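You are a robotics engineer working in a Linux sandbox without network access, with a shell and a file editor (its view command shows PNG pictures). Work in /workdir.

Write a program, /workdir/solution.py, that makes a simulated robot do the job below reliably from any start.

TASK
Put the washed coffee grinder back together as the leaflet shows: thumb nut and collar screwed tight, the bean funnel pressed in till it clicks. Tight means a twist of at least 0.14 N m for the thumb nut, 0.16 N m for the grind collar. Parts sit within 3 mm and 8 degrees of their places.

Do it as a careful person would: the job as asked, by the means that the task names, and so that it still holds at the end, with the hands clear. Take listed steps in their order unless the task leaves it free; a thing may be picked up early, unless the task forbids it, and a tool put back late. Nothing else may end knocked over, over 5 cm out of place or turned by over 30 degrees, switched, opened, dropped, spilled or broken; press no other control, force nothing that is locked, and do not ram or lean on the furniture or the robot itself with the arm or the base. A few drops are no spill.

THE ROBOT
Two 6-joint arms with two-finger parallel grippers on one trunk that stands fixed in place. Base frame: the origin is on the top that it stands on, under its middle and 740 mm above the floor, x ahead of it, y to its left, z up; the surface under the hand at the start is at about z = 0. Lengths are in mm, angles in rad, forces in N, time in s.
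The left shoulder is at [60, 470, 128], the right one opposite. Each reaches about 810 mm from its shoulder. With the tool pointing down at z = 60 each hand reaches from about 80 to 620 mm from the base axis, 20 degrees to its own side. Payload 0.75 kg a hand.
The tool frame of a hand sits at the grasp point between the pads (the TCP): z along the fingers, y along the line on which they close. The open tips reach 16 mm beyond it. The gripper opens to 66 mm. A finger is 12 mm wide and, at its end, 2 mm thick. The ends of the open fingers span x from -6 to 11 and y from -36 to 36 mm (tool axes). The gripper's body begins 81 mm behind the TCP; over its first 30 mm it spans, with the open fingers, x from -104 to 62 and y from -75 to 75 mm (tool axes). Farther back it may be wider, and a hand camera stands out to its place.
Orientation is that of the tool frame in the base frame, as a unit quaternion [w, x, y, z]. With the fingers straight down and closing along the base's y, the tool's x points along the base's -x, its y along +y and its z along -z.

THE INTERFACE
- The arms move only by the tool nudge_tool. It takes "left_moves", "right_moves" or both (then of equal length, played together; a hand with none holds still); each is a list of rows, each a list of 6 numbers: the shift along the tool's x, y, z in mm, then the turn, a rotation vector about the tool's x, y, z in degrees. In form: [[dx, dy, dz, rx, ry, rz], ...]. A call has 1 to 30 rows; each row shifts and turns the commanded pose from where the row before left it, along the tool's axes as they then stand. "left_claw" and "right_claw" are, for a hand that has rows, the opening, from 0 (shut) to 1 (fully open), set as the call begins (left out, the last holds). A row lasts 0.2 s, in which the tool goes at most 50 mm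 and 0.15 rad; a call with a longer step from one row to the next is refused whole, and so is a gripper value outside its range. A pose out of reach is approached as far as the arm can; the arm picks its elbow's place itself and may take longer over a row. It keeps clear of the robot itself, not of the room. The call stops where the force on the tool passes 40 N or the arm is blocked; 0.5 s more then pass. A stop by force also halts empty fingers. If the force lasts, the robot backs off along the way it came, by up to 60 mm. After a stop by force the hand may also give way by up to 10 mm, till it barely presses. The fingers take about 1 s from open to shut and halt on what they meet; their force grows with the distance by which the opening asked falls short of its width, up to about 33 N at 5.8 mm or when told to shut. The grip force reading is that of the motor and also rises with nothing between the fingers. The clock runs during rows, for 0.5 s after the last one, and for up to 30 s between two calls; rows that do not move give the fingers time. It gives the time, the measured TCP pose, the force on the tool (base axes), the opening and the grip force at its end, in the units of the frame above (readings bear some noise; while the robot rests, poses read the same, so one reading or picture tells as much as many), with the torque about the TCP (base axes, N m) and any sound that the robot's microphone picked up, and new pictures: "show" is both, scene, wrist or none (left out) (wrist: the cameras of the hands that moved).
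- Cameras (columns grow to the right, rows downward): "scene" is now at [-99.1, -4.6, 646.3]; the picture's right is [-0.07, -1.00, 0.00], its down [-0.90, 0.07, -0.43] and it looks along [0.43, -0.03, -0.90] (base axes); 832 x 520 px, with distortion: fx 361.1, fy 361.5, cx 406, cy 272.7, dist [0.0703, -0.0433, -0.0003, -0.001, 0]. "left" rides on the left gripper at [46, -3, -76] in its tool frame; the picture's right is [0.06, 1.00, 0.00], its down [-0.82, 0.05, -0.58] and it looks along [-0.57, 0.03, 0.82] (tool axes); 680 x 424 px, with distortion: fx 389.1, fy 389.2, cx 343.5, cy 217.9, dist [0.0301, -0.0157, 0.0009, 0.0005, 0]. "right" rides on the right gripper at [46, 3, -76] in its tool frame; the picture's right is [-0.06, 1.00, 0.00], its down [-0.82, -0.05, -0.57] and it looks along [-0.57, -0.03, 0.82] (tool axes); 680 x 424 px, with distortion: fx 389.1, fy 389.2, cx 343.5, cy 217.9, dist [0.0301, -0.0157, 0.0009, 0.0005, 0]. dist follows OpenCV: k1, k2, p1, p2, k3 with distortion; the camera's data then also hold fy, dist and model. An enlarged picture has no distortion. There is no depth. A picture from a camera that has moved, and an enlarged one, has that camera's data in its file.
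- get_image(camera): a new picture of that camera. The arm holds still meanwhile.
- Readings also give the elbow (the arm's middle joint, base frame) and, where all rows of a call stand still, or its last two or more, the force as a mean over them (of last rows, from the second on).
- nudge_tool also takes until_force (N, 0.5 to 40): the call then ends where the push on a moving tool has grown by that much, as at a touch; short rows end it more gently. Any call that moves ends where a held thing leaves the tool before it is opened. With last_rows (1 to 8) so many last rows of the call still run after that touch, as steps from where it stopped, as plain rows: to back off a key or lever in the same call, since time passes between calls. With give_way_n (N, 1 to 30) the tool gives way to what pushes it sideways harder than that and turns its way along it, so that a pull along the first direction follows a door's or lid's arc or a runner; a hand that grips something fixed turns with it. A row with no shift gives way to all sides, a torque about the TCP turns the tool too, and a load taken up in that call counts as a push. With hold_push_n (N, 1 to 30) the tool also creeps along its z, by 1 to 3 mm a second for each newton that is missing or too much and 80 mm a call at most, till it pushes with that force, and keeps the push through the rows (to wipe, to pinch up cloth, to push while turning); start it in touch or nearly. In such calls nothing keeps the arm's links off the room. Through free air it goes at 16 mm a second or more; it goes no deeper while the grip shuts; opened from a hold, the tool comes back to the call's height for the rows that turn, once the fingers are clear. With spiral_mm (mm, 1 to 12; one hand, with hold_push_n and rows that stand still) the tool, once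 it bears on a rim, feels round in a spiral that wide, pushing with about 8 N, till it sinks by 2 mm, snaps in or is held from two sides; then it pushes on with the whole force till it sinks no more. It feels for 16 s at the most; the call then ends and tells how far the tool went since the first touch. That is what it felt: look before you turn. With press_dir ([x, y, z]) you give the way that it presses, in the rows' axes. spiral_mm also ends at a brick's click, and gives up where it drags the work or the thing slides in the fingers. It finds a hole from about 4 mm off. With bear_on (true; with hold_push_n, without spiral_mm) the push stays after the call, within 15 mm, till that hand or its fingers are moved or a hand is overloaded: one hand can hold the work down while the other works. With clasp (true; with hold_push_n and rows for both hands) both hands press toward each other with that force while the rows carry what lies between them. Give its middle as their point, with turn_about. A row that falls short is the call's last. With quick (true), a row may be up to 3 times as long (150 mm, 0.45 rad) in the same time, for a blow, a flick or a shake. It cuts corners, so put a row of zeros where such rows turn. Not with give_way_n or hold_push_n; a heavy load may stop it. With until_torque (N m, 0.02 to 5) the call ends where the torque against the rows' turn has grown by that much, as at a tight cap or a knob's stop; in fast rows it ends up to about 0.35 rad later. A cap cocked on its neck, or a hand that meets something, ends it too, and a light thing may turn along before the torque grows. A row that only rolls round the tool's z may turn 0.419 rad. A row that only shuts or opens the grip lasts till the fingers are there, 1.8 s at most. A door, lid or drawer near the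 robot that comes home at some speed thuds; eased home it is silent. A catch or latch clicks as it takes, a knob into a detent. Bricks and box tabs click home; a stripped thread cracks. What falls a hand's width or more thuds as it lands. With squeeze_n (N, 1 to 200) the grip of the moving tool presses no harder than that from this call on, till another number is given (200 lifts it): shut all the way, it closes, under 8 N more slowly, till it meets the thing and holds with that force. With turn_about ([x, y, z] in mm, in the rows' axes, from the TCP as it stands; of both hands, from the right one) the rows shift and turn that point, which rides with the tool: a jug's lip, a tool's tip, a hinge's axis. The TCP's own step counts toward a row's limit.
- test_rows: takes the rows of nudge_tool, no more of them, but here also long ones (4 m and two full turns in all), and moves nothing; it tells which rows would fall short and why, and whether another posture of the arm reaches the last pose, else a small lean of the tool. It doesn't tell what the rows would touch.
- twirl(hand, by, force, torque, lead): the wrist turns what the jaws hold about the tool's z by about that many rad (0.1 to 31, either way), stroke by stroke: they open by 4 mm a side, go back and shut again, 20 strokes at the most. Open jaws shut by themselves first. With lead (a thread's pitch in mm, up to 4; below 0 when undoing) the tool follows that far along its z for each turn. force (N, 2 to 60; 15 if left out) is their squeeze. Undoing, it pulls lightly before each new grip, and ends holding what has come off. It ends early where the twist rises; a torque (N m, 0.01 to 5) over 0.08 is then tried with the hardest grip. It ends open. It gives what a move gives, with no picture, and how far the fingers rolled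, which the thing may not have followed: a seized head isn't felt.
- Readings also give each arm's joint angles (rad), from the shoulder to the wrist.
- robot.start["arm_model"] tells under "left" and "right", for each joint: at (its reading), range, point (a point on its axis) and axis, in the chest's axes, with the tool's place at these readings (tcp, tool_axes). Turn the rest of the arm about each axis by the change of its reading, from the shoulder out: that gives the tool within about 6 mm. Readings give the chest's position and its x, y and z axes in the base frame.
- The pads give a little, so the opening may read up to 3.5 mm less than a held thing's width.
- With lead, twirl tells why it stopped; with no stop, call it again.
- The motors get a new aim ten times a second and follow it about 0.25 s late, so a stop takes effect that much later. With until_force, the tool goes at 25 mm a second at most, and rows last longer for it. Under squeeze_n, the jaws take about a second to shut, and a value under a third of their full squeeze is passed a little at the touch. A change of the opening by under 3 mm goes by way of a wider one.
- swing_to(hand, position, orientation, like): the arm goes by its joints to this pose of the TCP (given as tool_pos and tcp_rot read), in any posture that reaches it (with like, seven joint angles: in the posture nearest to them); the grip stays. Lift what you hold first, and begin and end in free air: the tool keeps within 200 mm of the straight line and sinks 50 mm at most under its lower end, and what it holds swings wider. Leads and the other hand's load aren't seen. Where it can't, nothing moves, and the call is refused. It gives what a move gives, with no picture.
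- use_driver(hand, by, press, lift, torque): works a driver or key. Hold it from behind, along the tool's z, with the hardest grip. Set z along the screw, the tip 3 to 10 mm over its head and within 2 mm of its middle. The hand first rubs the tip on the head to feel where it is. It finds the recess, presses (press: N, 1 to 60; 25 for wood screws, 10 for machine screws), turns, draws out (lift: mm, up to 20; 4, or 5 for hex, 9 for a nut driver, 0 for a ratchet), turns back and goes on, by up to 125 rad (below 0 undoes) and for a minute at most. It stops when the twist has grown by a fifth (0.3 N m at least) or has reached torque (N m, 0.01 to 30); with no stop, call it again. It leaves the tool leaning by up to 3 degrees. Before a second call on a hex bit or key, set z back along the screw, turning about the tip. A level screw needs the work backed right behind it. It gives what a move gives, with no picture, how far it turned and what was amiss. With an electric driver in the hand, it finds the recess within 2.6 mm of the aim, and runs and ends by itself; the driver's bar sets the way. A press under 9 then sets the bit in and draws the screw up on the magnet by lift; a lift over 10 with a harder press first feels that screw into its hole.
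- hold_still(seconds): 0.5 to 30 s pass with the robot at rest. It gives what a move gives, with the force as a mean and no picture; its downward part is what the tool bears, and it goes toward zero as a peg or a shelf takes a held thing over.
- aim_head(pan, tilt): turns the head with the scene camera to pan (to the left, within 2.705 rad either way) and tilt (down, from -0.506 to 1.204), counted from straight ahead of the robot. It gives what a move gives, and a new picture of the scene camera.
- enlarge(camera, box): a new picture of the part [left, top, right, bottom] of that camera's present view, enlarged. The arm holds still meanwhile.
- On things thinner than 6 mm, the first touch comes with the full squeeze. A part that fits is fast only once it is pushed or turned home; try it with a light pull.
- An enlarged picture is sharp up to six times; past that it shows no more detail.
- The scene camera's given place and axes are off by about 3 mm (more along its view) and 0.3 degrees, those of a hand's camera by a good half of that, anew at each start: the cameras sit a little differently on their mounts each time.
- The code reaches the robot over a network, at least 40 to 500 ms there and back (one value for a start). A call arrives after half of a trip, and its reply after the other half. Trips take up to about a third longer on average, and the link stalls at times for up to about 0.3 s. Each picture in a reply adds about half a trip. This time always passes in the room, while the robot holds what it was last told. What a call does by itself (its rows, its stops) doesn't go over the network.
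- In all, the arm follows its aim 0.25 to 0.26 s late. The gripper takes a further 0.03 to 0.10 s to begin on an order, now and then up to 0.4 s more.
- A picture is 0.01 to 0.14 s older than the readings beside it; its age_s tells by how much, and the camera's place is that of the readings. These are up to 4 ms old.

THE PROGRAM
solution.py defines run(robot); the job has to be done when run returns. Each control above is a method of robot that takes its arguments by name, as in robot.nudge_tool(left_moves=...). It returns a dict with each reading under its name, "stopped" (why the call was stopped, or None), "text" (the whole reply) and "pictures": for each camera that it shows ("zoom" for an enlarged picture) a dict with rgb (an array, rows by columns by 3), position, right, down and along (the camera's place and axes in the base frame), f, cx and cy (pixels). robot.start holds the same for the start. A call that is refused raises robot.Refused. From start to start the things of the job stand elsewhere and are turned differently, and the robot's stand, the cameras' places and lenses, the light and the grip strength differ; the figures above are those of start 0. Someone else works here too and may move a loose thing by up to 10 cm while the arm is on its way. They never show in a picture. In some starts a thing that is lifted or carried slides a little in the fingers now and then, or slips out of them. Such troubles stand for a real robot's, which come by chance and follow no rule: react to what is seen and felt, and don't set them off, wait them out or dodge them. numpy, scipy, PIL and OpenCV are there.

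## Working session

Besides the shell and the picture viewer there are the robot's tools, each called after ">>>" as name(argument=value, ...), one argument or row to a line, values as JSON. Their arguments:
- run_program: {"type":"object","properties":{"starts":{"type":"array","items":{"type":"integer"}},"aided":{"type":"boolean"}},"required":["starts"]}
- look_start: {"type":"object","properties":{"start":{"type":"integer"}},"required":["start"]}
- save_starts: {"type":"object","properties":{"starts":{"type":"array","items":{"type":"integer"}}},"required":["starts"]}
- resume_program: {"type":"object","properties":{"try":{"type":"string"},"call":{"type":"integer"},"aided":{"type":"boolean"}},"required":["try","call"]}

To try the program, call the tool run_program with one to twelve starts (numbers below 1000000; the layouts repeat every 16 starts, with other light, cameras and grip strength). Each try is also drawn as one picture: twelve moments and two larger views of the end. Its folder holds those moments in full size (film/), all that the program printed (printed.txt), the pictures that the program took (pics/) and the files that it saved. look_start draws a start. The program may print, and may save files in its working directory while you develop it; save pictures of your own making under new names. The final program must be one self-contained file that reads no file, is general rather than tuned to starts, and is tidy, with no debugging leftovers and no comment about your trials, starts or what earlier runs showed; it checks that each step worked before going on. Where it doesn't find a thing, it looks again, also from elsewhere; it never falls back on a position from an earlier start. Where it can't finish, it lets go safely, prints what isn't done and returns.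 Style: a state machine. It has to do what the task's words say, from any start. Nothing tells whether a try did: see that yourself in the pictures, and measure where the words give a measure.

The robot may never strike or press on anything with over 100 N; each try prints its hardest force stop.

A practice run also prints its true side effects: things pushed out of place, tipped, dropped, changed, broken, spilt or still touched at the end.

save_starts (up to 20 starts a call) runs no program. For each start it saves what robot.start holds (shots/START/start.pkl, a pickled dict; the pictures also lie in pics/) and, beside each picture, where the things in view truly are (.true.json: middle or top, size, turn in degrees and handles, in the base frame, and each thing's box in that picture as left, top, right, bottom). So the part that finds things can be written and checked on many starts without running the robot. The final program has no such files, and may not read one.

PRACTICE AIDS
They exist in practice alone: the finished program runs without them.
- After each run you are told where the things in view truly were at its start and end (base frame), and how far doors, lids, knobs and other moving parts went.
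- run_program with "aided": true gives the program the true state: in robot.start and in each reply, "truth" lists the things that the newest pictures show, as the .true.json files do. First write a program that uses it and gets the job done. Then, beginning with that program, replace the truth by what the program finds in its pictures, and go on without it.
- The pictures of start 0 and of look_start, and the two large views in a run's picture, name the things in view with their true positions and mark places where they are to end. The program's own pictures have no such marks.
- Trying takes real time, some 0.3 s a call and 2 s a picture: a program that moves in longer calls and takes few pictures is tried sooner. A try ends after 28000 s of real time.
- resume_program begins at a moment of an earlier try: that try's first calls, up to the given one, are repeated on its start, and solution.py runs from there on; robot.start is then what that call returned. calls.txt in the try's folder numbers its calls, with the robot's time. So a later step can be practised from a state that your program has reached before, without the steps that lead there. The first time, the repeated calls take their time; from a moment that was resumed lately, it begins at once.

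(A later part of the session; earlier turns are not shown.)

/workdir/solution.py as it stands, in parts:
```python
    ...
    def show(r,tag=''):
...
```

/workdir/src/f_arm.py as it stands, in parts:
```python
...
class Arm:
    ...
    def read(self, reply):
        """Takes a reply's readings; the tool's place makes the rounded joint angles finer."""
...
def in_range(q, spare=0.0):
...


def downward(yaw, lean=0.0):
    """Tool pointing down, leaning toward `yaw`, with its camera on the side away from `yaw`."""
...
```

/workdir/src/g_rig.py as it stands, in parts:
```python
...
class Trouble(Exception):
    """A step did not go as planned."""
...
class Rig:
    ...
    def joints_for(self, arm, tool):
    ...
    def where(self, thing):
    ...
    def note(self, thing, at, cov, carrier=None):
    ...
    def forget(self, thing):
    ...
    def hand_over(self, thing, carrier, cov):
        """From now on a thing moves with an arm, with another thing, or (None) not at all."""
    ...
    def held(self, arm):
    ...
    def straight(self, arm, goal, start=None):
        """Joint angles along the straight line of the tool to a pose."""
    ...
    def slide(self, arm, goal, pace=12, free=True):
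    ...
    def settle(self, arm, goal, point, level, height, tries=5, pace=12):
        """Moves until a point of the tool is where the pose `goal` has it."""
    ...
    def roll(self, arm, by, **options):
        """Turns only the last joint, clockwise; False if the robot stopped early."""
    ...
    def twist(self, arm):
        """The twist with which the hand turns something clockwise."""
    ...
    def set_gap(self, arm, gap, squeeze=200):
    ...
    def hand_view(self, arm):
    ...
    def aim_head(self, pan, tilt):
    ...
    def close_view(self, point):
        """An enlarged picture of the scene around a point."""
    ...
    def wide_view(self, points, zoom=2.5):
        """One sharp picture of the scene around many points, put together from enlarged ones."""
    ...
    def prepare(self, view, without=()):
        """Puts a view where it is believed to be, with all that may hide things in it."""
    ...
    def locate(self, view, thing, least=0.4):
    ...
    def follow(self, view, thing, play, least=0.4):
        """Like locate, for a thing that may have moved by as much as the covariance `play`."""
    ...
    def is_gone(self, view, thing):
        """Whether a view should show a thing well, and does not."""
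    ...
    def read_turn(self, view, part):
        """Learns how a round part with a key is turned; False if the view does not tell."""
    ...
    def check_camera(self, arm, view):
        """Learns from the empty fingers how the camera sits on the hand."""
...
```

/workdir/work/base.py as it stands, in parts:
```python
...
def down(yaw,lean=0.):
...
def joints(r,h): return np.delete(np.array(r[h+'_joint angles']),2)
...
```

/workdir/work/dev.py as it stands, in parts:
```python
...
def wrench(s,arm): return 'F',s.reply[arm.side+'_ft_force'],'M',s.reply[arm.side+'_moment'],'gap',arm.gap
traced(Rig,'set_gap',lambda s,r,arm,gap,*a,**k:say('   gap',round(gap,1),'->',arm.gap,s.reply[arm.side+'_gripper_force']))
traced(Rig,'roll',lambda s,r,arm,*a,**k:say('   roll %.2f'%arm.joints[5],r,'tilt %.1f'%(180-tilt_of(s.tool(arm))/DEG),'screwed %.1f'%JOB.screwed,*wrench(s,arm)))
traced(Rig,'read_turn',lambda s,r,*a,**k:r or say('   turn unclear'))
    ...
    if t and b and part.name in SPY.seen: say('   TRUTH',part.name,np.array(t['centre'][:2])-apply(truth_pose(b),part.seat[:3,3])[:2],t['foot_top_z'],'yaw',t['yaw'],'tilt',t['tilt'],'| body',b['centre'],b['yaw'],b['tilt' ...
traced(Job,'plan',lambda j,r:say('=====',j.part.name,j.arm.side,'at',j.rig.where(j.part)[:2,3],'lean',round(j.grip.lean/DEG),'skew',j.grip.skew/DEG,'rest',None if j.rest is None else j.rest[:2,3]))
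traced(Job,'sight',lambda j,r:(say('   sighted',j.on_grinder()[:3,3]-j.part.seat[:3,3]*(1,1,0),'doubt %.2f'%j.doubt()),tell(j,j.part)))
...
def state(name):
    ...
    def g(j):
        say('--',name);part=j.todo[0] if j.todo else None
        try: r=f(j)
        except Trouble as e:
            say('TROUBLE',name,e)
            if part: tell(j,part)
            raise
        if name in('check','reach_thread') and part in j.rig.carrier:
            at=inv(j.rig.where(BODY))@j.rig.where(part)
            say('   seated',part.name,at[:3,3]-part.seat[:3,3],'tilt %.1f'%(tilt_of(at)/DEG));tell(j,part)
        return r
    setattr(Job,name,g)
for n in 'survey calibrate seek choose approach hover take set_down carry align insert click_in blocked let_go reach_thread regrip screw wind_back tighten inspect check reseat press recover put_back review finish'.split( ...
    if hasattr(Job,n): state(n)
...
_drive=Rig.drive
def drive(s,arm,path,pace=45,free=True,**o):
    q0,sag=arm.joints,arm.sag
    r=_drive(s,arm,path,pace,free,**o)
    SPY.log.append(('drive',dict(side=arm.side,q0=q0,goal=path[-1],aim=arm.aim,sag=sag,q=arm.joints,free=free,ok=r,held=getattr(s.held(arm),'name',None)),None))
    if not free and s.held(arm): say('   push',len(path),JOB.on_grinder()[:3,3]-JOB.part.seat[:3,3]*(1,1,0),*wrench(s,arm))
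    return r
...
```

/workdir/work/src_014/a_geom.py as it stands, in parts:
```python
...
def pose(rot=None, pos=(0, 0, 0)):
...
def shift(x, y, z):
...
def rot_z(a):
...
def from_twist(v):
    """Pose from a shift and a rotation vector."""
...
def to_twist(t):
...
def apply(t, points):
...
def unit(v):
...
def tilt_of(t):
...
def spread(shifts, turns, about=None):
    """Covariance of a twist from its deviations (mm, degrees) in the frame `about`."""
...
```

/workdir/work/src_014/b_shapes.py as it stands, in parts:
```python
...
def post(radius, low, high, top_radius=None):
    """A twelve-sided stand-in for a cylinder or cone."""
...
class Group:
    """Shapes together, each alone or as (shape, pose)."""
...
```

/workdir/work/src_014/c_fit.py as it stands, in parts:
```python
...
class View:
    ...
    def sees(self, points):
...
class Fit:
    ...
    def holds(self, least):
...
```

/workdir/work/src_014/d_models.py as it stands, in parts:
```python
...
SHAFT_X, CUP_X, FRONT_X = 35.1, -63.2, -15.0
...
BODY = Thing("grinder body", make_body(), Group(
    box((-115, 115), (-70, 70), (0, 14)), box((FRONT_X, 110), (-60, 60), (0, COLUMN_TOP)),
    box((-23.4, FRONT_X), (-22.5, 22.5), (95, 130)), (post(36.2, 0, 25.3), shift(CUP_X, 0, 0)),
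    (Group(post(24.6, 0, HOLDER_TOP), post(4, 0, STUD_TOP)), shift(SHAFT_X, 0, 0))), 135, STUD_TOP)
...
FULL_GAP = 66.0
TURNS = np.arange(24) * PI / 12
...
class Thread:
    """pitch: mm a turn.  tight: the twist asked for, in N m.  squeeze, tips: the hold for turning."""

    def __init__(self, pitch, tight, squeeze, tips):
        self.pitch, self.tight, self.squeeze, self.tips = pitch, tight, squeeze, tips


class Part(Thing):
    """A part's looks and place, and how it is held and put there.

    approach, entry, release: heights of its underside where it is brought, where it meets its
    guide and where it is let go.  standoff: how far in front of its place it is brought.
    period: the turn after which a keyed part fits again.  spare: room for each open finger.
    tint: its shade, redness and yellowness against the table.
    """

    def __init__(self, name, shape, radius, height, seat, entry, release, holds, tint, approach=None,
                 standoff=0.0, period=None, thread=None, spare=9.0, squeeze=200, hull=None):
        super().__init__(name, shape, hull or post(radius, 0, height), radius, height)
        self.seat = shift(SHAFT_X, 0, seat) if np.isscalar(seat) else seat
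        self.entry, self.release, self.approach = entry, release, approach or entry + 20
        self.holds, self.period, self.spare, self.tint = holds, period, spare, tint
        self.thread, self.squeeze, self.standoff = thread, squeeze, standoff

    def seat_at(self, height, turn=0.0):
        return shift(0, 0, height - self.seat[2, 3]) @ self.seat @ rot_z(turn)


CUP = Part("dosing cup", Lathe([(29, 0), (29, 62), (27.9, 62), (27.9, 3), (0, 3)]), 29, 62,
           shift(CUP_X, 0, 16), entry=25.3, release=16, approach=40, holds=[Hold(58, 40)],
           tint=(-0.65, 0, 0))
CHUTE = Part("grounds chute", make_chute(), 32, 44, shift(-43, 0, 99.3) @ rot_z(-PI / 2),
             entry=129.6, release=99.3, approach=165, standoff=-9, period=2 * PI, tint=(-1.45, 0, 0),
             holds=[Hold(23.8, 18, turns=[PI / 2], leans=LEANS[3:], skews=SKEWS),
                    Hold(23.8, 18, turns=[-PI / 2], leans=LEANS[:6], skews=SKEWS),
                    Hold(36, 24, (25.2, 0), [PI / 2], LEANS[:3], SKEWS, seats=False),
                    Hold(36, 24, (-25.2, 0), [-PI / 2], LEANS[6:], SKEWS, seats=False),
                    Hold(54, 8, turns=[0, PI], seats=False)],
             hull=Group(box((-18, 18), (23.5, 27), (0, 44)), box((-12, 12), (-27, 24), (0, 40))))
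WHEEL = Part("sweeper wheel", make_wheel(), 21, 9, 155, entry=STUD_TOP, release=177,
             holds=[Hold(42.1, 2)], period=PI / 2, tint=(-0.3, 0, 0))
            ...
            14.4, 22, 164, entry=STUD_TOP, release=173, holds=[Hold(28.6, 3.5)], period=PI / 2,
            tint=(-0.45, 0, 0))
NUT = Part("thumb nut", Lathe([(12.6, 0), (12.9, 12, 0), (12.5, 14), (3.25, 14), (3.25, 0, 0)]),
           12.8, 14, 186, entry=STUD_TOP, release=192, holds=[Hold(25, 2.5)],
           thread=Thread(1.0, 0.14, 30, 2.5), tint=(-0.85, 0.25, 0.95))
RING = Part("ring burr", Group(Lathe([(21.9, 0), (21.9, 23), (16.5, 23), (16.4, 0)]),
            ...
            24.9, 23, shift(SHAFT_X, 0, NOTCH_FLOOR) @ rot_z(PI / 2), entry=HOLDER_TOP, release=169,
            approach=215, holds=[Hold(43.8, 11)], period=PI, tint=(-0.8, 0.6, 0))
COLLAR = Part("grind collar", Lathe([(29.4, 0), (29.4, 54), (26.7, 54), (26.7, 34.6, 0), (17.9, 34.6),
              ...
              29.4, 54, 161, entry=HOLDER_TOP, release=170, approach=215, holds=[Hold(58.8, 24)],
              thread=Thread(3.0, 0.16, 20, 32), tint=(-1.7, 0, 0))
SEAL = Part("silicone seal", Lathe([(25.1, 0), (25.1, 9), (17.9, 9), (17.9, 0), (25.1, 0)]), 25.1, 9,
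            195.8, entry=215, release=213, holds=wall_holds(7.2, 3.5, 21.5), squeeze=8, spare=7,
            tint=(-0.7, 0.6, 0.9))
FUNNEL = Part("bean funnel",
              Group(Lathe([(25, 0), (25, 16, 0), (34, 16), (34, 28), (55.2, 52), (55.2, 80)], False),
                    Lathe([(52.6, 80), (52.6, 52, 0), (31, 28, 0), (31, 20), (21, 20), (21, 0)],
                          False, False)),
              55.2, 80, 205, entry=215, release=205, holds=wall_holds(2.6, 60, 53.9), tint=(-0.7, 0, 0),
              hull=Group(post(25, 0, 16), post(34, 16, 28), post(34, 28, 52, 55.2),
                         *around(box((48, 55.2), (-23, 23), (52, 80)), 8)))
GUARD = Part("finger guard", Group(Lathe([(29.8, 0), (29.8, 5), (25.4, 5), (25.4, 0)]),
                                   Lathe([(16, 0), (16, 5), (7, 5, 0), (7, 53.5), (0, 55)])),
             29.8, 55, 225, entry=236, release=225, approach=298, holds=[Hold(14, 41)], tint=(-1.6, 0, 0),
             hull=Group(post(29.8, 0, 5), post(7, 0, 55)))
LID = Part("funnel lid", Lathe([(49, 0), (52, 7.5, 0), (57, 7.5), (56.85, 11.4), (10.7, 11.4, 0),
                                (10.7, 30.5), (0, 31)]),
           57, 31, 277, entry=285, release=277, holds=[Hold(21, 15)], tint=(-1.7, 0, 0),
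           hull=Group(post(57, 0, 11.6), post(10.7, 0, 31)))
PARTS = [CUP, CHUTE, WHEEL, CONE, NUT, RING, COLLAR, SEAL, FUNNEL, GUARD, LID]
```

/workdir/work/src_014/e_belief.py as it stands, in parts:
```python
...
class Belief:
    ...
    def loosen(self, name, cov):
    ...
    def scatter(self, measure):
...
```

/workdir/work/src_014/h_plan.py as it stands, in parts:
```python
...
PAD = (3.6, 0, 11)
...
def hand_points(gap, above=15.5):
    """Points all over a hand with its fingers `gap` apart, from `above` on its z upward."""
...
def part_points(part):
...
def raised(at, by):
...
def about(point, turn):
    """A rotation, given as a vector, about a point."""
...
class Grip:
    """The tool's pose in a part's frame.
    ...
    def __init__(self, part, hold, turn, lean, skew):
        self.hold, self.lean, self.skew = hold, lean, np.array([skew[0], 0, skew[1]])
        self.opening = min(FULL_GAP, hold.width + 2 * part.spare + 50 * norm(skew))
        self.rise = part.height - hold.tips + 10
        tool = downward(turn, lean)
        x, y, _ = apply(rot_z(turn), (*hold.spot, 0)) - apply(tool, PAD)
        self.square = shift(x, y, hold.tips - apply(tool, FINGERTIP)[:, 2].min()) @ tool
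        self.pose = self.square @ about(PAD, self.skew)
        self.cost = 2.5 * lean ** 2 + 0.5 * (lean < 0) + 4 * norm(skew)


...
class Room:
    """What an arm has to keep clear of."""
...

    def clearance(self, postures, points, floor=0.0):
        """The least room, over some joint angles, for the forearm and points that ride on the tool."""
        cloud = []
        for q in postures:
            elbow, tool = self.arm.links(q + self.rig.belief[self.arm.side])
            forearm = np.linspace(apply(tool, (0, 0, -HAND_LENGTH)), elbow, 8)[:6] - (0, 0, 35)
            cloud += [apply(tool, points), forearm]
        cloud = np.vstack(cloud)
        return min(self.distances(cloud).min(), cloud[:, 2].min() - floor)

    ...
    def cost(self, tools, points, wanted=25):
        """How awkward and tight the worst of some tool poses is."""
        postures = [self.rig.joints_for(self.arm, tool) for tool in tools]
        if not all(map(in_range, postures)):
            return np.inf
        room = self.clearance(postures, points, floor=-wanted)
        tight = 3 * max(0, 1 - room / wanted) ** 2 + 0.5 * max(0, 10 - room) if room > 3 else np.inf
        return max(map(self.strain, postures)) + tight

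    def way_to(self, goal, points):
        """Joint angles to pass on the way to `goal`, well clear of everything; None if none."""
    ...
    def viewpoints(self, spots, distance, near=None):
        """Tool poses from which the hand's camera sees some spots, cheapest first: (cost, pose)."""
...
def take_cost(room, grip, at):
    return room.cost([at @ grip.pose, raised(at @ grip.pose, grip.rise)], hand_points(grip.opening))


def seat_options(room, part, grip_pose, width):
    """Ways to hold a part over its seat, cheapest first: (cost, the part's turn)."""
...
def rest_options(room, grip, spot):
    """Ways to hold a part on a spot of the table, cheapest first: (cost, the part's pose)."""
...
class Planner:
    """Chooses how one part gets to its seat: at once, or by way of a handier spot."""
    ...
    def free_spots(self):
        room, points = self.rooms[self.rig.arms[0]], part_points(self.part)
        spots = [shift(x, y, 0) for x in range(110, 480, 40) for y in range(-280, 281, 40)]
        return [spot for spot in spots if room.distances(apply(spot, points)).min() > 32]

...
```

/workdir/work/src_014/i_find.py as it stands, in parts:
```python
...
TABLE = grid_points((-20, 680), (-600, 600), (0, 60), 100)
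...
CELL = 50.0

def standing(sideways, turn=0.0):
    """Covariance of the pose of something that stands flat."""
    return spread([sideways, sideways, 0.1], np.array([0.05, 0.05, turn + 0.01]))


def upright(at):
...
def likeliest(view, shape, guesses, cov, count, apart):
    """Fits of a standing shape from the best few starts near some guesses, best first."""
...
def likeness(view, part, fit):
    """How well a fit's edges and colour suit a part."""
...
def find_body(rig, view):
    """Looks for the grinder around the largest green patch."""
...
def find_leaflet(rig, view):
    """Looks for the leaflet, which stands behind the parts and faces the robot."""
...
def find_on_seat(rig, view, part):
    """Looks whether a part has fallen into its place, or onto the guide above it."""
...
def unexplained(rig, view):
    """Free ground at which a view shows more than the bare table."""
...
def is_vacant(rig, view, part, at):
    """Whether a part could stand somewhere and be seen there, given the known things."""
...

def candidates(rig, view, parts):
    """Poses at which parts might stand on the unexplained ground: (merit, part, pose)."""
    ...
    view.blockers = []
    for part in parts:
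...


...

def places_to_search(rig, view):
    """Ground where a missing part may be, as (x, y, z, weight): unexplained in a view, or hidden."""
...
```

```bash
cd /workdir && python - <<'E'
def sub(f,a,b,n=1):
    s=open(f).read();assert s.count(a)>=1,(f,a);assert n==0 or s.count(a)==n,(f,a,s.count(a));open(f,'w').write(s.replace(a,b))
f='src/d_models.py'
sub(f,'''    tint: its shade, redness and yellowness against the table.
    """

    def __init__(self, name, shape, radius, height, seat, entry, release, holds, tint, approach=None,
                 standoff=0.0, period=None, thread=None, spare=9.0, squeeze=200, hull=None):
''','''    tint: its shade, redness and yellowness against the table.
    sides: how it may lie if it has fallen over, each as a direction that then points down
    and a point that then touches the table.
    """

    def __init__(self, name, shape, radius, height, seat, entry, release, holds, tint, approach=None,
                 standoff=0.0, period=None, thread=None, spare=9.0, squeeze=200, hull=None, sides=()):
''')
sub(f,'''        self.thread, self.squeeze, self.standoff = thread, squeeze, standoff

''','''        self.thread, self.squeeze, self.standoff = thread, squeeze, standoff
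        self.rests = [np.eye(4)] + [self.lying(unit(np.array(down)), touch) for down, touch in sides]

    def lying(self, down, touch):
        middle = np.array([0, 0, self.height / 2])
        turn = unit(np.cross(down, (0, 0, -1))) * np.arccos(-down[2])
        return from_twist(np.r_[0, 0, down @ (touch - middle), turn]) @ shift(*-middle)

''')
sub(f,'''           tint=(-0.65, 0, 0))
CHUTE''','''           tint=(-0.65, 0, 0), sides=[((1, 0, 0), (29, 0, 0))])
CHUTE''')
sub(f,'''box((-12, 12), (-27, 24), (0, 40))))
''','''box((-12, 12), (-27, 24), (0, 40))),
             sides=[((0, 1, 0), (0, 27, 0)), ((8, -1, 0), (18, 23.5, 0)), ((-8, -1, 0), (-18, 23.5, 0))])
''')
sub(f,'''            tint=(-0.45, 0, 0))
''','''            tint=(-0.45, 0, 0), sides=[((13, 0, 4), (14.1, 0, 8.9)), ((30, 0, 1), (14.4, 0, 0))])
''')
sub(f,'''tint=(-0.85, 0.25, 0.95))''','''tint=(-0.85, 0.25, 0.95), sides=[((1, 0, 0), (12.8, 0, 0))])''')
sub(f,'''period=PI, tint=(-0.8, 0.6, 0))''','''period=PI, tint=(-0.8, 0.6, 0),
            sides=[((0, 1, 0), (0, 21.9, 0))])''')
sub(f,'''tint=(-1.7, 0, 0))
SEAL''','''tint=(-1.7, 0, 0), sides=[((1, 0, 0), (29.4, 0, 0))])
SEAL''')
sub(f,'''(-23, 23), (52, 80)), 8)))
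''','''(-23, 23), (52, 80)), 8)),
              sides=[((52, 0, -30.2), (25, 0, 0))])
''')
sub(f,'''entry=236, release=225''','''entry=236, release=227''')
sub(f,'''             hull=Group(post(29.8, 0, 5), post(7, 0, 55)))''','''             hull=Group(post(29.8, 0, 5), post(7, 0, 55)), sides=[((48.5, 0, 22.8), (29.8, 0, 5))])''')
sub(f,'''entry=285, release=277''','''entry=285, release=281.5''')
sub(f,'''    """pitch: mm a turn.  tight: the twist asked for, in N m.  squeeze, tips: the hold for turning."""''','''    """pitch: mm a turn.  tight: the twist asked for, in N m.  squeeze, tips: the hold for turning."""''')

f='src/h_plan.py'
sub(f,'''        self.cost = 2.5 * lean ** 2 + 0.5 * (lean < 0) + 4 * norm(skew)
''','''        self.cost = 2.5 * lean ** 2 + 0.5 * (lean < 0) + 4 * norm(skew)
''')
sub(f,'''    def clearance(self, postures, points, floor=0.0):
        """The least room, over some joint angles, for the forearm and points that ride on the tool."""
''','''    def clearance(self, postures, points, low=1.0):
        """The least room, over some joint angles, for the forearm and points that ride on the tool.

        Room above the table counts `low` times.
        """
''')
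sub(f,'''cloud[:, 2].min() - floor)''','''low * cloud[:, 2].min())''')
sub(f,'''floor=-wanted''','''low=wanted''')
sub(f,'''    return room.cost([at @ grip.pose, raised(at @ grip.pose, grip.rise)], hand_points(grip.opening))''',
'''    return room.cost([at @ grip.pose, at @ raised(grip.pose, grip.rise)], hand_points(grip.opening))''')
sub(f,'''range(110, 480, 40) for y in range(-280, 281, 40)]''','''range(150, 480, 40) for y in range(-240, 241, 40)]''')

f='src/i_find.py'
sub(f,'''def standing(sideways, turn=0.0):
    """Covariance of the pose of something that stands flat."""
    return spread([sideways, sideways, 0.1], np.array([0.05, 0.05, turn + 0.01]))
''','''def standing(sideways, turn=0.0, at=np.eye(4)):
    """Covariance of the pose `at` of something that rests on a level surface."""
    return spread([sideways, sideways, 0.1], [0.05, 0.05, turn + 0.01], pose(at[:3, :3].T))


def has_heading(part, at):
    """Whether a part's outline changes as it is turned on the table."""
    return part is CHUTE or tilt_of(at) > 20 * DEG
''')
s=open(f).read()
a=s.index('def candidates(');b=s.index('def places_to_search')
s=s[:a]+'''def candidates(rig, view, kinds):
    """Poses at which some (part, way of resting) might be on the unexplained ground: (merit, part, pose)."""
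    cells, counts = np.unique(np.round(unexplained(rig, view)[:, :2] / CELL), axis=0, return_counts=True)
    view.blockers = []
    for part, rest in kinds:
        turns, cov = (TURNS, standing(11, 6, rest)) if has_heading(part, rest) else ([0], standing(11))
        guesses = [shift(*cell * CELL, 0) @ rot_z(turn) @ rest for cell in cells[counts > 1] for turn in turns]
        for fit in likeliest(view, part.shape, guesses, cov, 6, 12):
            yield likeness(view, part, fit), part, upright(fit.pose @ inv(rest)) @ rest


def find_parts(rig, view, parts, fallen=None):
    """Looks for parts anywhere in a view, and notes those that it shows clearly.

    They are taken to stand upright, all but the one that may have fallen.
    """
    plain = [(part, np.eye(4)) for part in parts if part not in (CHUTE, fallen)]
    others = [(part, rest) for part in parts if part in (CHUTE, fallen)
              for rest in part.rests[:None if part is fallen else 1]]
    for kinds in filter(None, (plain, others)):
        for merit, part, at in sorted(candidates(rig, view, kinds), key=lambda found: -found[0]):
            if merit > 0.45 and part not in rig.carrier and is_vacant(rig, view, part, at):
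                rig.note(part, at, standing(8, 4 if part.period or has_heading(part, at) else 0, at))
                if not rig.locate(view, part):
                    rig.forget(part)


'''+s[b:]
open(f,'w').write(s)
E
cat > src/j_job.py <<'E'
# ---------------------------------------------------------------- the job

HEAD_POSES = [(0, 0.97), (0.3, 0.85), (-0.3, 0.85)]
MOST_TROUBLES = 7
MOST_LOOKS = 12
ROLL_LIMIT = 2.85
FINGERS = (0, 0, 11)


class Job:
    """The state machine: every state is a method that returns the next one."""

    def __init__(self, robot):
        self.rig = Rig(robot)
        self.todo = list(PARTS)
        self.arm = self.rig.arms[0]
        self.uncalibrated = list(self.rig.arms)
        self.grip = self.rest = self.places = None
        self.surveyed = False
        self.looks, self.turn = 0, 0.0
        self.begin_part()

    def begin_part(self):
        self.troubles = self.attempts = 0
        self.screwed, self.tight = 0.0, False

    @property
    def part(self):
        return self.todo[0]

    def run(self):
        state = self.choose
        while state:
            try:
                state = state()
            except (Trouble, self.rig.robot.Refused) as trouble:
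                print("Trouble:", trouble)
                self.troubles += 1
                state = self.recover if self.todo and self.troubles < MOST_TROUBLES + 3 else None
        if self.todo:
            print("Not done:", ", ".join(part.name for part in self.todo))
        else:
            print("The grinder is put together.")

    def choose(self):
        if not self.todo or self.troubles >= MOST_TROUBLES:
            return self.finish
        if not self.surveyed or self.part in self.missing():
            return self.survey
        return self.inspect if self.rig.carrier[self.part] is BODY else self.plan

    def finish(self):
        for arm in self.rig.arms:
            self.park(arm)

    # Ways through the room.

    def within_reach(self, arm, tool):
        """The pose, leaning about the fingertips as far as the arm needs it to."""
        heading = arm.heading(tool[:3, 3])
        for lean in np.arange(0, 45) * DEG:
            leaning = about(apply(tool, FINGERS), lean * np.array([np.sin(heading), -np.cos(heading), 0])) @ tool
            if in_range(self.rig.joints_for(arm, leaning)):
                return leaning
        raise Trouble("a pose is out of reach")

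    def travel(self, arm, tool):
        rig, load = self.rig, self.rig.held(arm)
        points = hand_points(round(arm.gap))
        if load:
            points = np.vstack([points, apply(rig.belief[load], part_points(load))])
        way = Room(rig, arm).way_to(rig.joints_for(arm, tool), points)
        if way is None:
            raise Trouble("there is no clear way")
        rig.drive(arm, way, pace=20 if load else 45)

    def rise(self, by, pace=12):
        self.rig.slide(self.arm, self.within_reach(self.arm, raised(self.rig.tool(self.arm), by)), pace)

    def ease(self):
        """Takes the push off what the hand bears on."""
        self.rig.slide(self.arm, self.rig.tool(self.arm), pace=4, free=False)

    def park(self, arm):
        tool = shift(*arm.shoulder[:2], 0) @ shift(200, -50 * arm.sign, 300) @ downward(-0.2 * arm.sign)
        if norm(self.rig.tool(arm)[:3, 3] - tool[:3, 3]) > 40:
            self.travel(arm, tool)

    def use(self, arm):
        for other in self.rig.arms:
            if other is not arm:
                self.park(other)
        self.arm = arm

    def use_nearer_arm(self):
        place = self.rig.where(self.part)[:3, 3]
        self.use(min(self.rig.arms, key=lambda arm: norm(arm.shoulder - place)))

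    # Finding out where things are.

    def missing(self):
        return [part for part in self.todo if part not in self.rig.carrier]

    def find(self, view, parts):
        find_parts(self.rig, view, parts, fallen=self.part if self.troubles else None)

    def survey(self):
        """Looks over the whole table with the head's camera."""
        rig = self.rig
        for arm in rig.arms:
            self.park(arm)
        rig.aim_head(*HEAD_POSES[0 if BODY in rig.carrier else self.troubles % len(HEAD_POSES)])
        view = rig.wide_view(TABLE)
        if not (BODY in rig.carrier and self.follow_grinder(view) or find_body(rig, view)):
            raise Trouble("the grinder is not in sight")
        if not find_leaflet(rig, rig.overview):
            find_leaflet(rig, view)
        for part in self.todo:
            if part in rig.carrier and rig.is_gone(view, part):
                rig.forget(part)
        if self.troubles and self.part not in rig.carrier:
            find_on_seat(rig, view, self.part)
        self.find(view, self.missing())
        self.places, self.looks, self.surveyed = places_to_search(rig, view), 0, True
        return self.calibrate

    def follow_grinder(self, view):
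        return self.rig.follow(view, BODY, standing(6, 3), 0.45)

    def watch_grinder(self):
        """Looks with the head's camera whether the grinder still stands where it did."""
        rig = self.rig
        view = rig.close_view(apply(rig.where(BODY), (0, 0, 70)))
        if not self.follow_grinder(view) and rig.is_gone(view, BODY):
            raise Trouble("the grinder is not where it was seen")

    def calibrate(self):
        """Each hand looks at its fingers and at the grinder, to learn where it truly is."""
        if not self.uncalibrated:
            return self.seek
        rig, arm = self.rig, self.uncalibrated[0]
        self.use(arm)
        shaft = apply(rig.where(BODY), (SHAFT_X, 0, 260))
        for swing, back, gap in ((0.0, 130, FULL_GAP), (0.7 * arm.sign, 100, 36)):
            tool = shift(*shaft) @ rot_z(arm.heading(shaft) - swing) @ shift(-back, 0, 0) @ downward(0)
            beyond = max(0, norm((tool[:3, 3] - arm.shoulder)[:2]) - 490)
            tool = shift(*beyond * unit((arm.shoulder - tool[:3, 3]) * (1, 1, 0))) @ tool
            if not rig.locate(self.look_from(self.within_reach(arm, tool), gap), BODY):
                raise Trouble("the grinder is not where it was seen")
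        self.uncalibrated.pop(0)
        return self.calibrate

    def seek(self):
        """Looks with a hand's camera for the parts that the head's camera did not show."""
        rig, places = self.rig, self.places
        if not self.missing() or not len(places) or self.looks == MOST_LOOKS:
            if self.part in self.missing():
                raise Trouble("the " + self.part.name + " is not to be found")
            return self.choose
        seeds = places[::max(1, len(places) // 300)]
        gaps = norm(places[:, :2] - seeds[:, None, :2], axis=2)
        gaps = gaps[((gaps < 50) @ places[:, 3]).argmax()]
        spots, self.places = places[gaps < 80, :3], places[gaps > 40]
        self.looks += 1
        for _, arm, tool in cheapest((cost, arm, tool) for arm in rig.arms
                                     for cost, tool in Room(rig, arm).viewpoints(spots[::3], 250)[:1])[:1]:
            self.use(arm)
            view = self.look_from(tool, FULL_GAP)
            rig.locate(view, BODY)
            self.find(view, self.missing())
            rig.prepare(view)
            near = norm(self.places[:, :3] - view.pose[:3, 3], axis=1) < 380
            self.places = self.places[~(near & view.sees(self.places[:, :3]))]
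        return self.seek

    def look_from(self, tool, gap):
        rig, arm = self.rig, self.arm
        if abs(arm.gap - gap) > 1:
            rig.set_gap(arm, gap)
        self.travel(arm, tool)
        view = rig.hand_view(arm)
        rig.check_camera(arm, view)
        return view

    # Picking a part up.

    def plan(self):
        """Chooses the hand and its grip; another good one when troubles keep coming."""
        options = Planner(self.rig, self.part).options(1.2)
        if not options:
            raise Trouble("no hand can take the " + self.part.name)
        good = [option for option in options if option[0] < options[0][0] + 1]
        _, arm, self.grip, self.rest = good[3 * max(0, self.troubles - 1) % len(good)]
        self.use(arm)
        return self.approach

    def grasp_pose(self, rise=0.0):
        return self.rig.where(self.part) @ raised(self.grip.pose, rise)

    def viewpoint(self, near):
        """A pose from which the hand sees the part; another one after each trouble."""
        spots = apply(self.rig.where(self.part), part_points(self.part))
        options = Room(self.rig, self.arm).viewpoints(spots, 165 + self.part.radius, near)
        if not options:
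            raise Trouble("the hand cannot get a view of the " + self.part.name)
        return options[min(2 * self.troubles, len(options) - 1)][1]

    def find_anew(self, view, part):
        self.rig.forget(part)
        self.find(view, [part])
        if part not in self.rig.carrier:
            raise Trouble("the " + part.name + " is not where it was seen")

    def has_moved(self, view):
        """Finds the part in a hand's view; True if it is not as it was when the grip was chosen."""
        rig, part = self.rig, self.part
        before = rig.where(part)
        if not rig.follow(view, part, standing(6, 6 if has_heading(part, before) else 0, before)):
            self.find_anew(view, part)
        if part.period and part is not CHUTE:
            rig.read_turn(view, part)
        change = to_twist(inv(before) @ rig.where(part))
        return norm(change[:3]) > 10 or norm(change[3:]) > 5 * DEG

    def approach(self):
        """Looks at the part and its neighbours from close by."""
        rig, arm = self.rig, self.arm
        view = self.look_from(self.viewpoint(self.grasp_pose()), self.grip.opening)
        moved = self.has_moved(view)
        for other in self.todo[1:]:
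            near = other in rig.carrier and norm((rig.where(other) - rig.where(self.part))[:3, 3]) < 200
            if near and rig.is_gone(view, other):
                self.find_anew(view, other)
                moved = True
        if moved:
            self.plan()
        return self.hover if self.arm is arm else self.approach

    def hover(self):
        """Brings the open fingers over the part, and looks once more."""
        if not self.has_moved(self.look_from(self.grasp_pose(self.grip.rise), self.grip.opening)):
            return self.take
        self.attempts += 1
        if self.attempts > 4:
            raise Trouble("the " + self.part.name + " is seen differently each time")
        return self.plan

    def gripping(self):
        return max(0.6, self.grip.hold.width - 4.5) < self.arm.gap < self.grip.hold.width + 2.5

    def take(self):
        rig, arm, part, grip = self.rig, self.arm, self.part, self.grip
        rig.settle(arm, self.grasp_pose(grip.rise - 3), PAD, level=1.2, height=3)
        rig.settle(arm, self.grasp_pose(), PAD, level=1.2, height=0.9)
        rig.set_gap(arm, 0, part.squeeze)
        if not self.gripping():
            raise Trouble("the fingers did not close on the " + part.name)
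        rig.hand_over(part, arm, spread([1, 0.7, 0.7], [1, 1.5, 2 if part.period else 0.01], grip.pose))
        squared = about(PAD, 0.7 * grip.skew) @ rig.belief[part]
        centred = inv(about(PAD, 0.3 * grip.skew)) @ inv(grip.square)
        rig.belief.values[part] = shift(0, centred[1, 3] - squared[1, 3], 0) @ squared
        self.rise(30, pace=15)
        self.attempts = 0
        self.sight_part(turn=True)
        return self.carry if self.rest is None else self.set_down

    def look_in_hand(self):
        """A view of the held part, and whether it shows how the part lies between the fingers."""
        rig, arm, part = self.rig, self.arm, self.part
        view = rig.hand_view(arm)
        if not self.gripping():
            raise Trouble("the " + part.name + " is not in the hand")
        pads = inv(rig.belief[part]) @ shift(*PAD)
        rig.belief.loosen(part, spread([0.3, 0.1, 0.3], [0.2, 0.5, 0.2], pads))
        play = spread([3, 0.5, 3], [1.5, 8, 1.5], pads) + spread(0, [0, 0, 3 if part.period else 0])
        return view, rig.follow(view, part, play, 0.25)

    def sight_part(self, turn=False):
        view, seen = self.look_in_hand()
        if not seen:
            raise Trouble("the " + self.part.name + " does not lie right in the hand")
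        if turn and self.part.period and self.part is not CHUTE:
            self.rig.read_turn(view, self.part)
        return view

    def set_down(self):
        """Stands the held part on the table."""
        rig, arm, part = self.rig, self.arm, self.part
        self.travel(arm, self.within_reach(arm, raised(self.rest @ inv(rig.belief[part]), 30)))
        self.look_in_hand()
        rig.settle(arm, raised(self.rest @ inv(rig.belief[part]), 5), rig.belief[part][:3, 3], level=3, height=2)
        rig.slide(arm, raised(self.rest @ inv(rig.belief[part]), -1.5), pace=4, free=False)
        rig.set_gap(arm, self.grip.opening)
        rig.note(part, upright(rig.where(part)), standing(2, 3 if part.period else 0))
        self.rise(self.grip.rise + 15)
        if not rig.locate(rig.hand_view(arm), part):
            raise Trouble("the " + part.name + " does not stand where it was put")
        return self.choose

    # Putting it in.

    def seat_pose(self, height, x=0.0, y=0.0):
        """The tool's pose that has the held part over its seat at a height, shifted by x and y."""
        rig, part = self.rig, self.part
        return rig.where(BODY) @ shift(x, y, 0) @ part.seat_at(height, self.turn) @ inv(rig.belief[part])

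    def hold_over(self, height, x, level, within, tries):
        """Brings the held part to a height over its seat, shifted by x."""
        underside = self.rig.belief[self.part][:3, 3]
        self.rig.settle(self.arm, self.seat_pose(height, x), underside, level, within, tries, pace=8)

    def on_grinder(self):
        return inv(self.rig.where(BODY)) @ self.rig.where(self.part)

    def height(self):
        return self.on_grinder()[2, 3]

    def aside(self):
        return norm((self.on_grinder() - self.part.seat)[:2, 3])

    def carry(self):
        rig, arm, part = self.rig, self.arm, self.part
        self.watch_grinder()
        options = seat_options(Room(rig, arm, [part]), part, inv(rig.belief[part]), self.grip.hold.width)
        if not options:
            raise Trouble("the " + part.name + " cannot be put in as it is held")
        self.turn = options[0][1]
        self.travel(arm, self.seat_pose(part.approach, part.standoff))
        return self.align

    def sight_grinder(self, view):
        """Finds the grinder in a view, also by the parts put in last if it shows too little of itself."""
        seen = False
        for thing in [BODY] + PARTS[:PARTS.index(self.part)][:-3:-1]:
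            if not seen or self.doubt() > 0.5:
                seen |= self.rig.locate(view, thing, 0.45)
        return seen

    def doubt(self):
        """How far off sideways the part may be from where it is believed to be over the grinder."""
        return np.sqrt(np.linalg.eigvalsh(self.rig.belief.scatter(self.on_grinder)[:2, :2]).max())

    def sight(self):
        rig = self.rig
        seen = self.sight_grinder(self.sight_part())
        if not seen or self.doubt() > 0.6:
            view = rig.close_view(rig.where(self.part)[:3, 3])
            seen |= self.sight_grinder(view)
            rig.locate(view, self.part)
        if not seen:
            raise Trouble("the grinder is not where it was seen")

    def align(self):
        """Brings the held part right over its guide, looking twice on the way down."""
        part = self.part
        self.sight()
        self.hold_over(part.approach, part.standoff, level=2, within=8, tries=3)
        self.hold_over(part.entry + 9, part.standoff, level=2, within=3, tries=2)
        self.sight()
        self.hold_over(part.entry + 5, 0, level=0.6, within=2.5, tries=8)
        return self.insert if self.aside() < 3 else self.blocked

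    def lower(self, rockings):
        """Lowers the held part toward where it is let go, rocking it where it catches."""
        rig, arm, lowest = self.rig, self.arm, self.part.release
        height, stalls = self.height(), 0
        while height > lowest + 1 and stalls <= rockings and self.aside() < 5 and not (stalls and self.is_in(2.5)):
            goal = max(lowest - 1 - stalls, height - 7)
            if stalls:
                ring = [(0.7 + 0.8 * stalls) * np.array([np.cos(a), np.sin(a)]) for a in np.arange(12) * PI / 3]
                path = [rig.joints_for(arm, self.seat_pose(goal, *aside)) for aside in ring + [(0, 0)]]
            else:
                path = rig.straight(arm, self.seat_pose(goal))
            rig.drive(arm, path, pace=4, free=False)
            before, height = height, self.height()
            stalls = 0 if before - height > 2.5 else stalls + 1

    def is_in(self, slack=3.5):
        """Whether the part has entered its guide, so that it must not be pulled out again."""
        return self.aside() < 5 and self.height() < min(self.part.release + slack, self.part.entry - 0.8)

    def insert(self):
        rig, part = self.rig, self.part
        rig.latched &= part is not FUNNEL
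        # Rocking the lid could lever the funnel out of its catch.
        self.lower(max(0, self.attempts - 1) if part is LID else 3)
        if self.needs_click() and self.aside() < 3 and (part is FUNNEL or self.height() < part.entry + 5):
            return self.click_in
        return self.let_go if self.is_in() or part is FUNNEL and rig.latched else self.blocked

    def needs_click(self):
        return self.part in (FUNNEL, GUARD, LID) and not self.rig.latched

    def click_in(self):
        """Presses the funnel, a little harder each time, till its catch is heard."""
        for depth in (3, 7, 12, 18):
            self.rig.slide(self.arm, self.seat_pose(self.height() - depth), pace=3, free=False)
            if self.rig.latched:
                return self.let_go
        self.ease()
        return self.blocked

    def blocked(self):
        self.attempts += 1
        if self.attempts > 3:
            raise Trouble("the " + self.part.name + " does not go in")
        self.rise(max(3, self.part.approach - self.height()), pace=6)
        self.rig.belief.loosen(self.part, spread(1.5, [3, 3, 3 if self.part.period else 0]))
        self.sight_part(turn=self.attempts == 2)
        return self.carry

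    def expected_height(self):
        """The height at which the part should be once it is in its guide and let go."""
        part, seated = self.part, self.part.seat[2, 3]
        if part.thread and not self.tight:
            return max(seated, part.release - self.screwed * part.thread.pitch)
        return seated

    def expect_seated(self):
        doubt = spread([0.4, 0.4, 1], [1, 1, 2 if self.part.period else 0])
        self.rig.note(self.part, self.part.seat_at(self.expected_height()), doubt, BODY)

    def let_go(self):
        self.ease()
        self.rig.set_gap(self.arm, self.grip.hold.width + min(10, self.part.spare + 1))
        self.expect_seated()
        self.rise(self.grip.rise + 5, pace=8)
        self.attempts = 0
        return self.reach_thread if self.part.thread else self.check

    # Screwing it tight.

    def rolling_pose(self, rise=0.0):
        """The tool's pose on the screwed part's axis, as upright as reach allows, wound back for a stroke."""
        rig, arm, part = self.rig, self.arm, self.part
        tips = apply(rig.where(BODY), (SHAFT_X, 0, self.expected_height() + part.thread.tips + rise))
        tool = self.within_reach(arm, shift(*tips) @ downward(arm.heading(tips)) @ shift(0, 0, -15.5))
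        return rig.tool(arm, np.r_[rig.joints_for(arm, tool)[:5], -arm.sign * ROLL_LIMIT])

    def stroke_left(self):
        return ROLL_LIMIT - self.arm.sign * self.arm.aim[5]

    def free_run(self):
        """How far the part can surely be turned before it meets its seat."""
        part = self.part
        return 2 * PI * ((part.release - part.seat[2, 3]) / part.thread.pitch - 0.4 - self.screwed)

    def turn_part(self, by, **options):
        arm, before = self.arm, self.arm.joints[5]
        ran = self.rig.roll(arm, by, **options)
        self.screwed += arm.sign * (arm.joints[5] - before) / (2 * PI)
        return ran

    def reach_thread(self):
        """Brings the nearer hand over the part that sits on its thread."""
        rig, part = self.rig, self.part
        self.use_nearer_arm()
        self.grip = Grip(part, part.holds[0], 0, 0, (0, 0))
        self.expect_seated()
        view = self.look_from(self.rolling_pose(self.grip.rise), self.grip.opening)
        if not (self.sight_grinder(view) and self.sight_seated(view) and self.sits_right()):
            raise Trouble("the " + part.name + " is not on its thread")
        rig.settle(self.arm, self.rolling_pose(self.grip.rise - 3), FINGERS, level=1, height=3)
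        return self.regrip

    def regrip(self):
        rig, arm, part = self.rig, self.arm, self.part
        if self.free_run() < -6 * PI:
            self.screwed = 0.0
            raise Trouble("the " + part.name + " does not get tight")
        self.expect_seated()
        rig.settle(arm, self.rolling_pose(), FINGERS, level=1, height=1.5, tries=4)
        rig.set_gap(arm, 0, part.thread.squeeze)
        if not self.gripping():
            raise Trouble("the fingers did not close on the " + part.name)
        rig.slide(arm, raised(rig.tool(arm), -1 - part.thread.pitch), pace=4, free=False)
        return self.screw if self.free_run() > 1 else self.tighten

    def screw(self):
        """Runs the part down its thread for one stroke."""
        stroke = min(self.stroke_left() - 0.2, self.free_run())
        return self.wind_back if self.turn_part(stroke, until_torque=self.part.thread.tight) else self.tighten

    def wind_back(self):
        self.rig.set_gap(self.arm, self.grip.hold.width + 12)
        if not self.rig.roll(self.arm, self.stroke_left() - 2 * ROLL_LIMIT):
            raise Trouble("the hand cannot turn back")
        return self.regrip

    def tighten(self):
        """Turns on step by step, till the part is felt to withstand well over the twist asked for."""
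        rig, arm, tight = self.rig, self.arm, self.part.thread.tight
        felt = [tight]
        while felt[-1] < 3 * tight and sum(twist > 1.5 * tight for twist in felt) < 8:
            loose = felt[-1] < 0.6 * tight
            if self.stroke_left() < (0.6 if loose else 0):
                return self.wind_back
            self.turn_part(0.2 if loose else 0.04)
            felt.append(rig.twist(arm))
        print("The", self.part.name, "withstands %.2f N m." % np.median(felt[-3:]))
        self.tight = True
        rig.set_gap(arm, self.grip.hold.width + 12)
        self.expect_seated()
        self.rise(self.grip.rise + 5, pace=8)
        rig.belief.loosen(BODY, standing(0.7, 0.4))
        self.watch_grinder()
        return self.check

    # Checking, and putting right.

    def sight_seated(self, view):
        play = spread([2.5, 2.5, 7], [5, 5, 4 if self.part.period else 0])
        return self.rig.follow(view, self.part, play, 0.35)

    def sits_right(self):
        level = tilt_of(self.on_grinder()) < 6 * DEG
        return level and self.aside() < 2.5 and abs(self.height() - self.expected_height()) < 3

    def verify(self, view):
        """Whether a hand's view shows the part in its place, with the funnel in its catch."""
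        rig, part = self.rig, self.part
        if not self.sight_grinder(view):
            view = rig.close_view(rig.where(part)[:3, 3])
            self.sight_grinder(view)
        if not self.sight_seated(view):
            rig.forget(part)
            raise Trouble("the " + part.name + " is not to be seen in its place")
        return self.sits_right() and not self.needs_click()

    def check(self):
        """Looks whether the part has come to sit in its place."""
        if not self.verify(self.rig.hand_view(self.arm)):
            raise Trouble("the " + self.part.name + " does not sit right")
        return self.tick_off

    def inspect(self):
        """Takes a second look at the part on the grinder, and takes it off again if it sits badly."""
        self.use_nearer_arm()
        self.expect_seated()
        right = self.verify(self.look_from(self.viewpoint(None), FULL_GAP))
        if self.part.thread and self.is_in():
            if right and self.tight:
                return self.tick_off
            self.tight = False
            self.screwed = max(0.0, (self.part.release - self.height()) / self.part.thread.pitch)
            return self.reach_thread
        return self.tick_off if right else self.plan

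    def tick_off(self):
        print("The", self.todo.pop(0).name, "is in place.")
        self.begin_part()
        return self.choose

    def recover(self):
        """Frees the hand after a trouble, so that the table can be looked over anew."""
        rig, arm = self.rig, self.arm
        self.surveyed, self.attempts = False, 0
        for side in ("left", "right"):
            rig.belief.loosen(side, np.diag(OFFSET_DRIFT ** 2))
        part = rig.held(arm)
        if part and self.gripping():
            return self.let_go if self.is_in() else self.put_back
        rig.forget(part)
        if self.grip and rig.tool(arm)[2, 3] < 330:
            rig.set_gap(arm, max(arm.gap, self.grip.hold.width + 8))
            self.rise(self.grip.rise + 15, pace=8)
        return self.choose

    def put_back(self):
        """Chooses a free spot for the held part."""
        rig, arm, part = self.rig, self.arm, self.part
        if self.aside() < 30:
            self.rise(max(3, part.approach - self.height()), pace=4)
        planner = Planner(rig, part)
        options = cheapest(option for spot in planner.free_spots()
                           for option in rest_options(planner.rooms[arm], self.grip, spot))
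        if not options:
            raise Trouble("there is no room to put the " + part.name + " down")
        self.rest = options[0][1]
        return self.set_down


def run(robot):
    Job(robot).run()
E
python - <<'E'
def sub(f,a,b,n=1):
    s=open(f).read();assert s.count(a)>=1,(f,a);assert n==0 or s.count(a)==n,(f,a,s.count(a));open(f,'w').write(s.replace(a,b))
f='/workdir/work/dev.py'
sub(f,"survey calibrate seek choose approach","survey calibrate seek choose tick_off approach")
sub(f,"if name in('check','reach_thread') and","if name in('check','reach_thread','inspect') and")
sub(f,"""    r=_drive(s,arm,path,pace,free,**o)
""","""    _drive(s,arm,path,pace,free,**o);r=True
""")
sub(f,"'tilt %.1f'%(180-tilt_of(s.tool(arm))/DEG),'screwed %.1f'%JOB.screwed,*wrench(s,arm)","'tilt %.1f'%(180-tilt_of(s.tool(arm))/DEG),'screwed %.2f'%JOB.screwed,'twist %.2f'%s.twist(arm),'gap',arm.gap")
sub(f,"'at',j.rig.where(j.part)[:2,3],","'at',j.rig.where(j.part)[:3,3],'tilt',round(tilt_of(j.rig.where(j.part))/DEG),")
E
./build.sh dev
```

```text
(no output)
```

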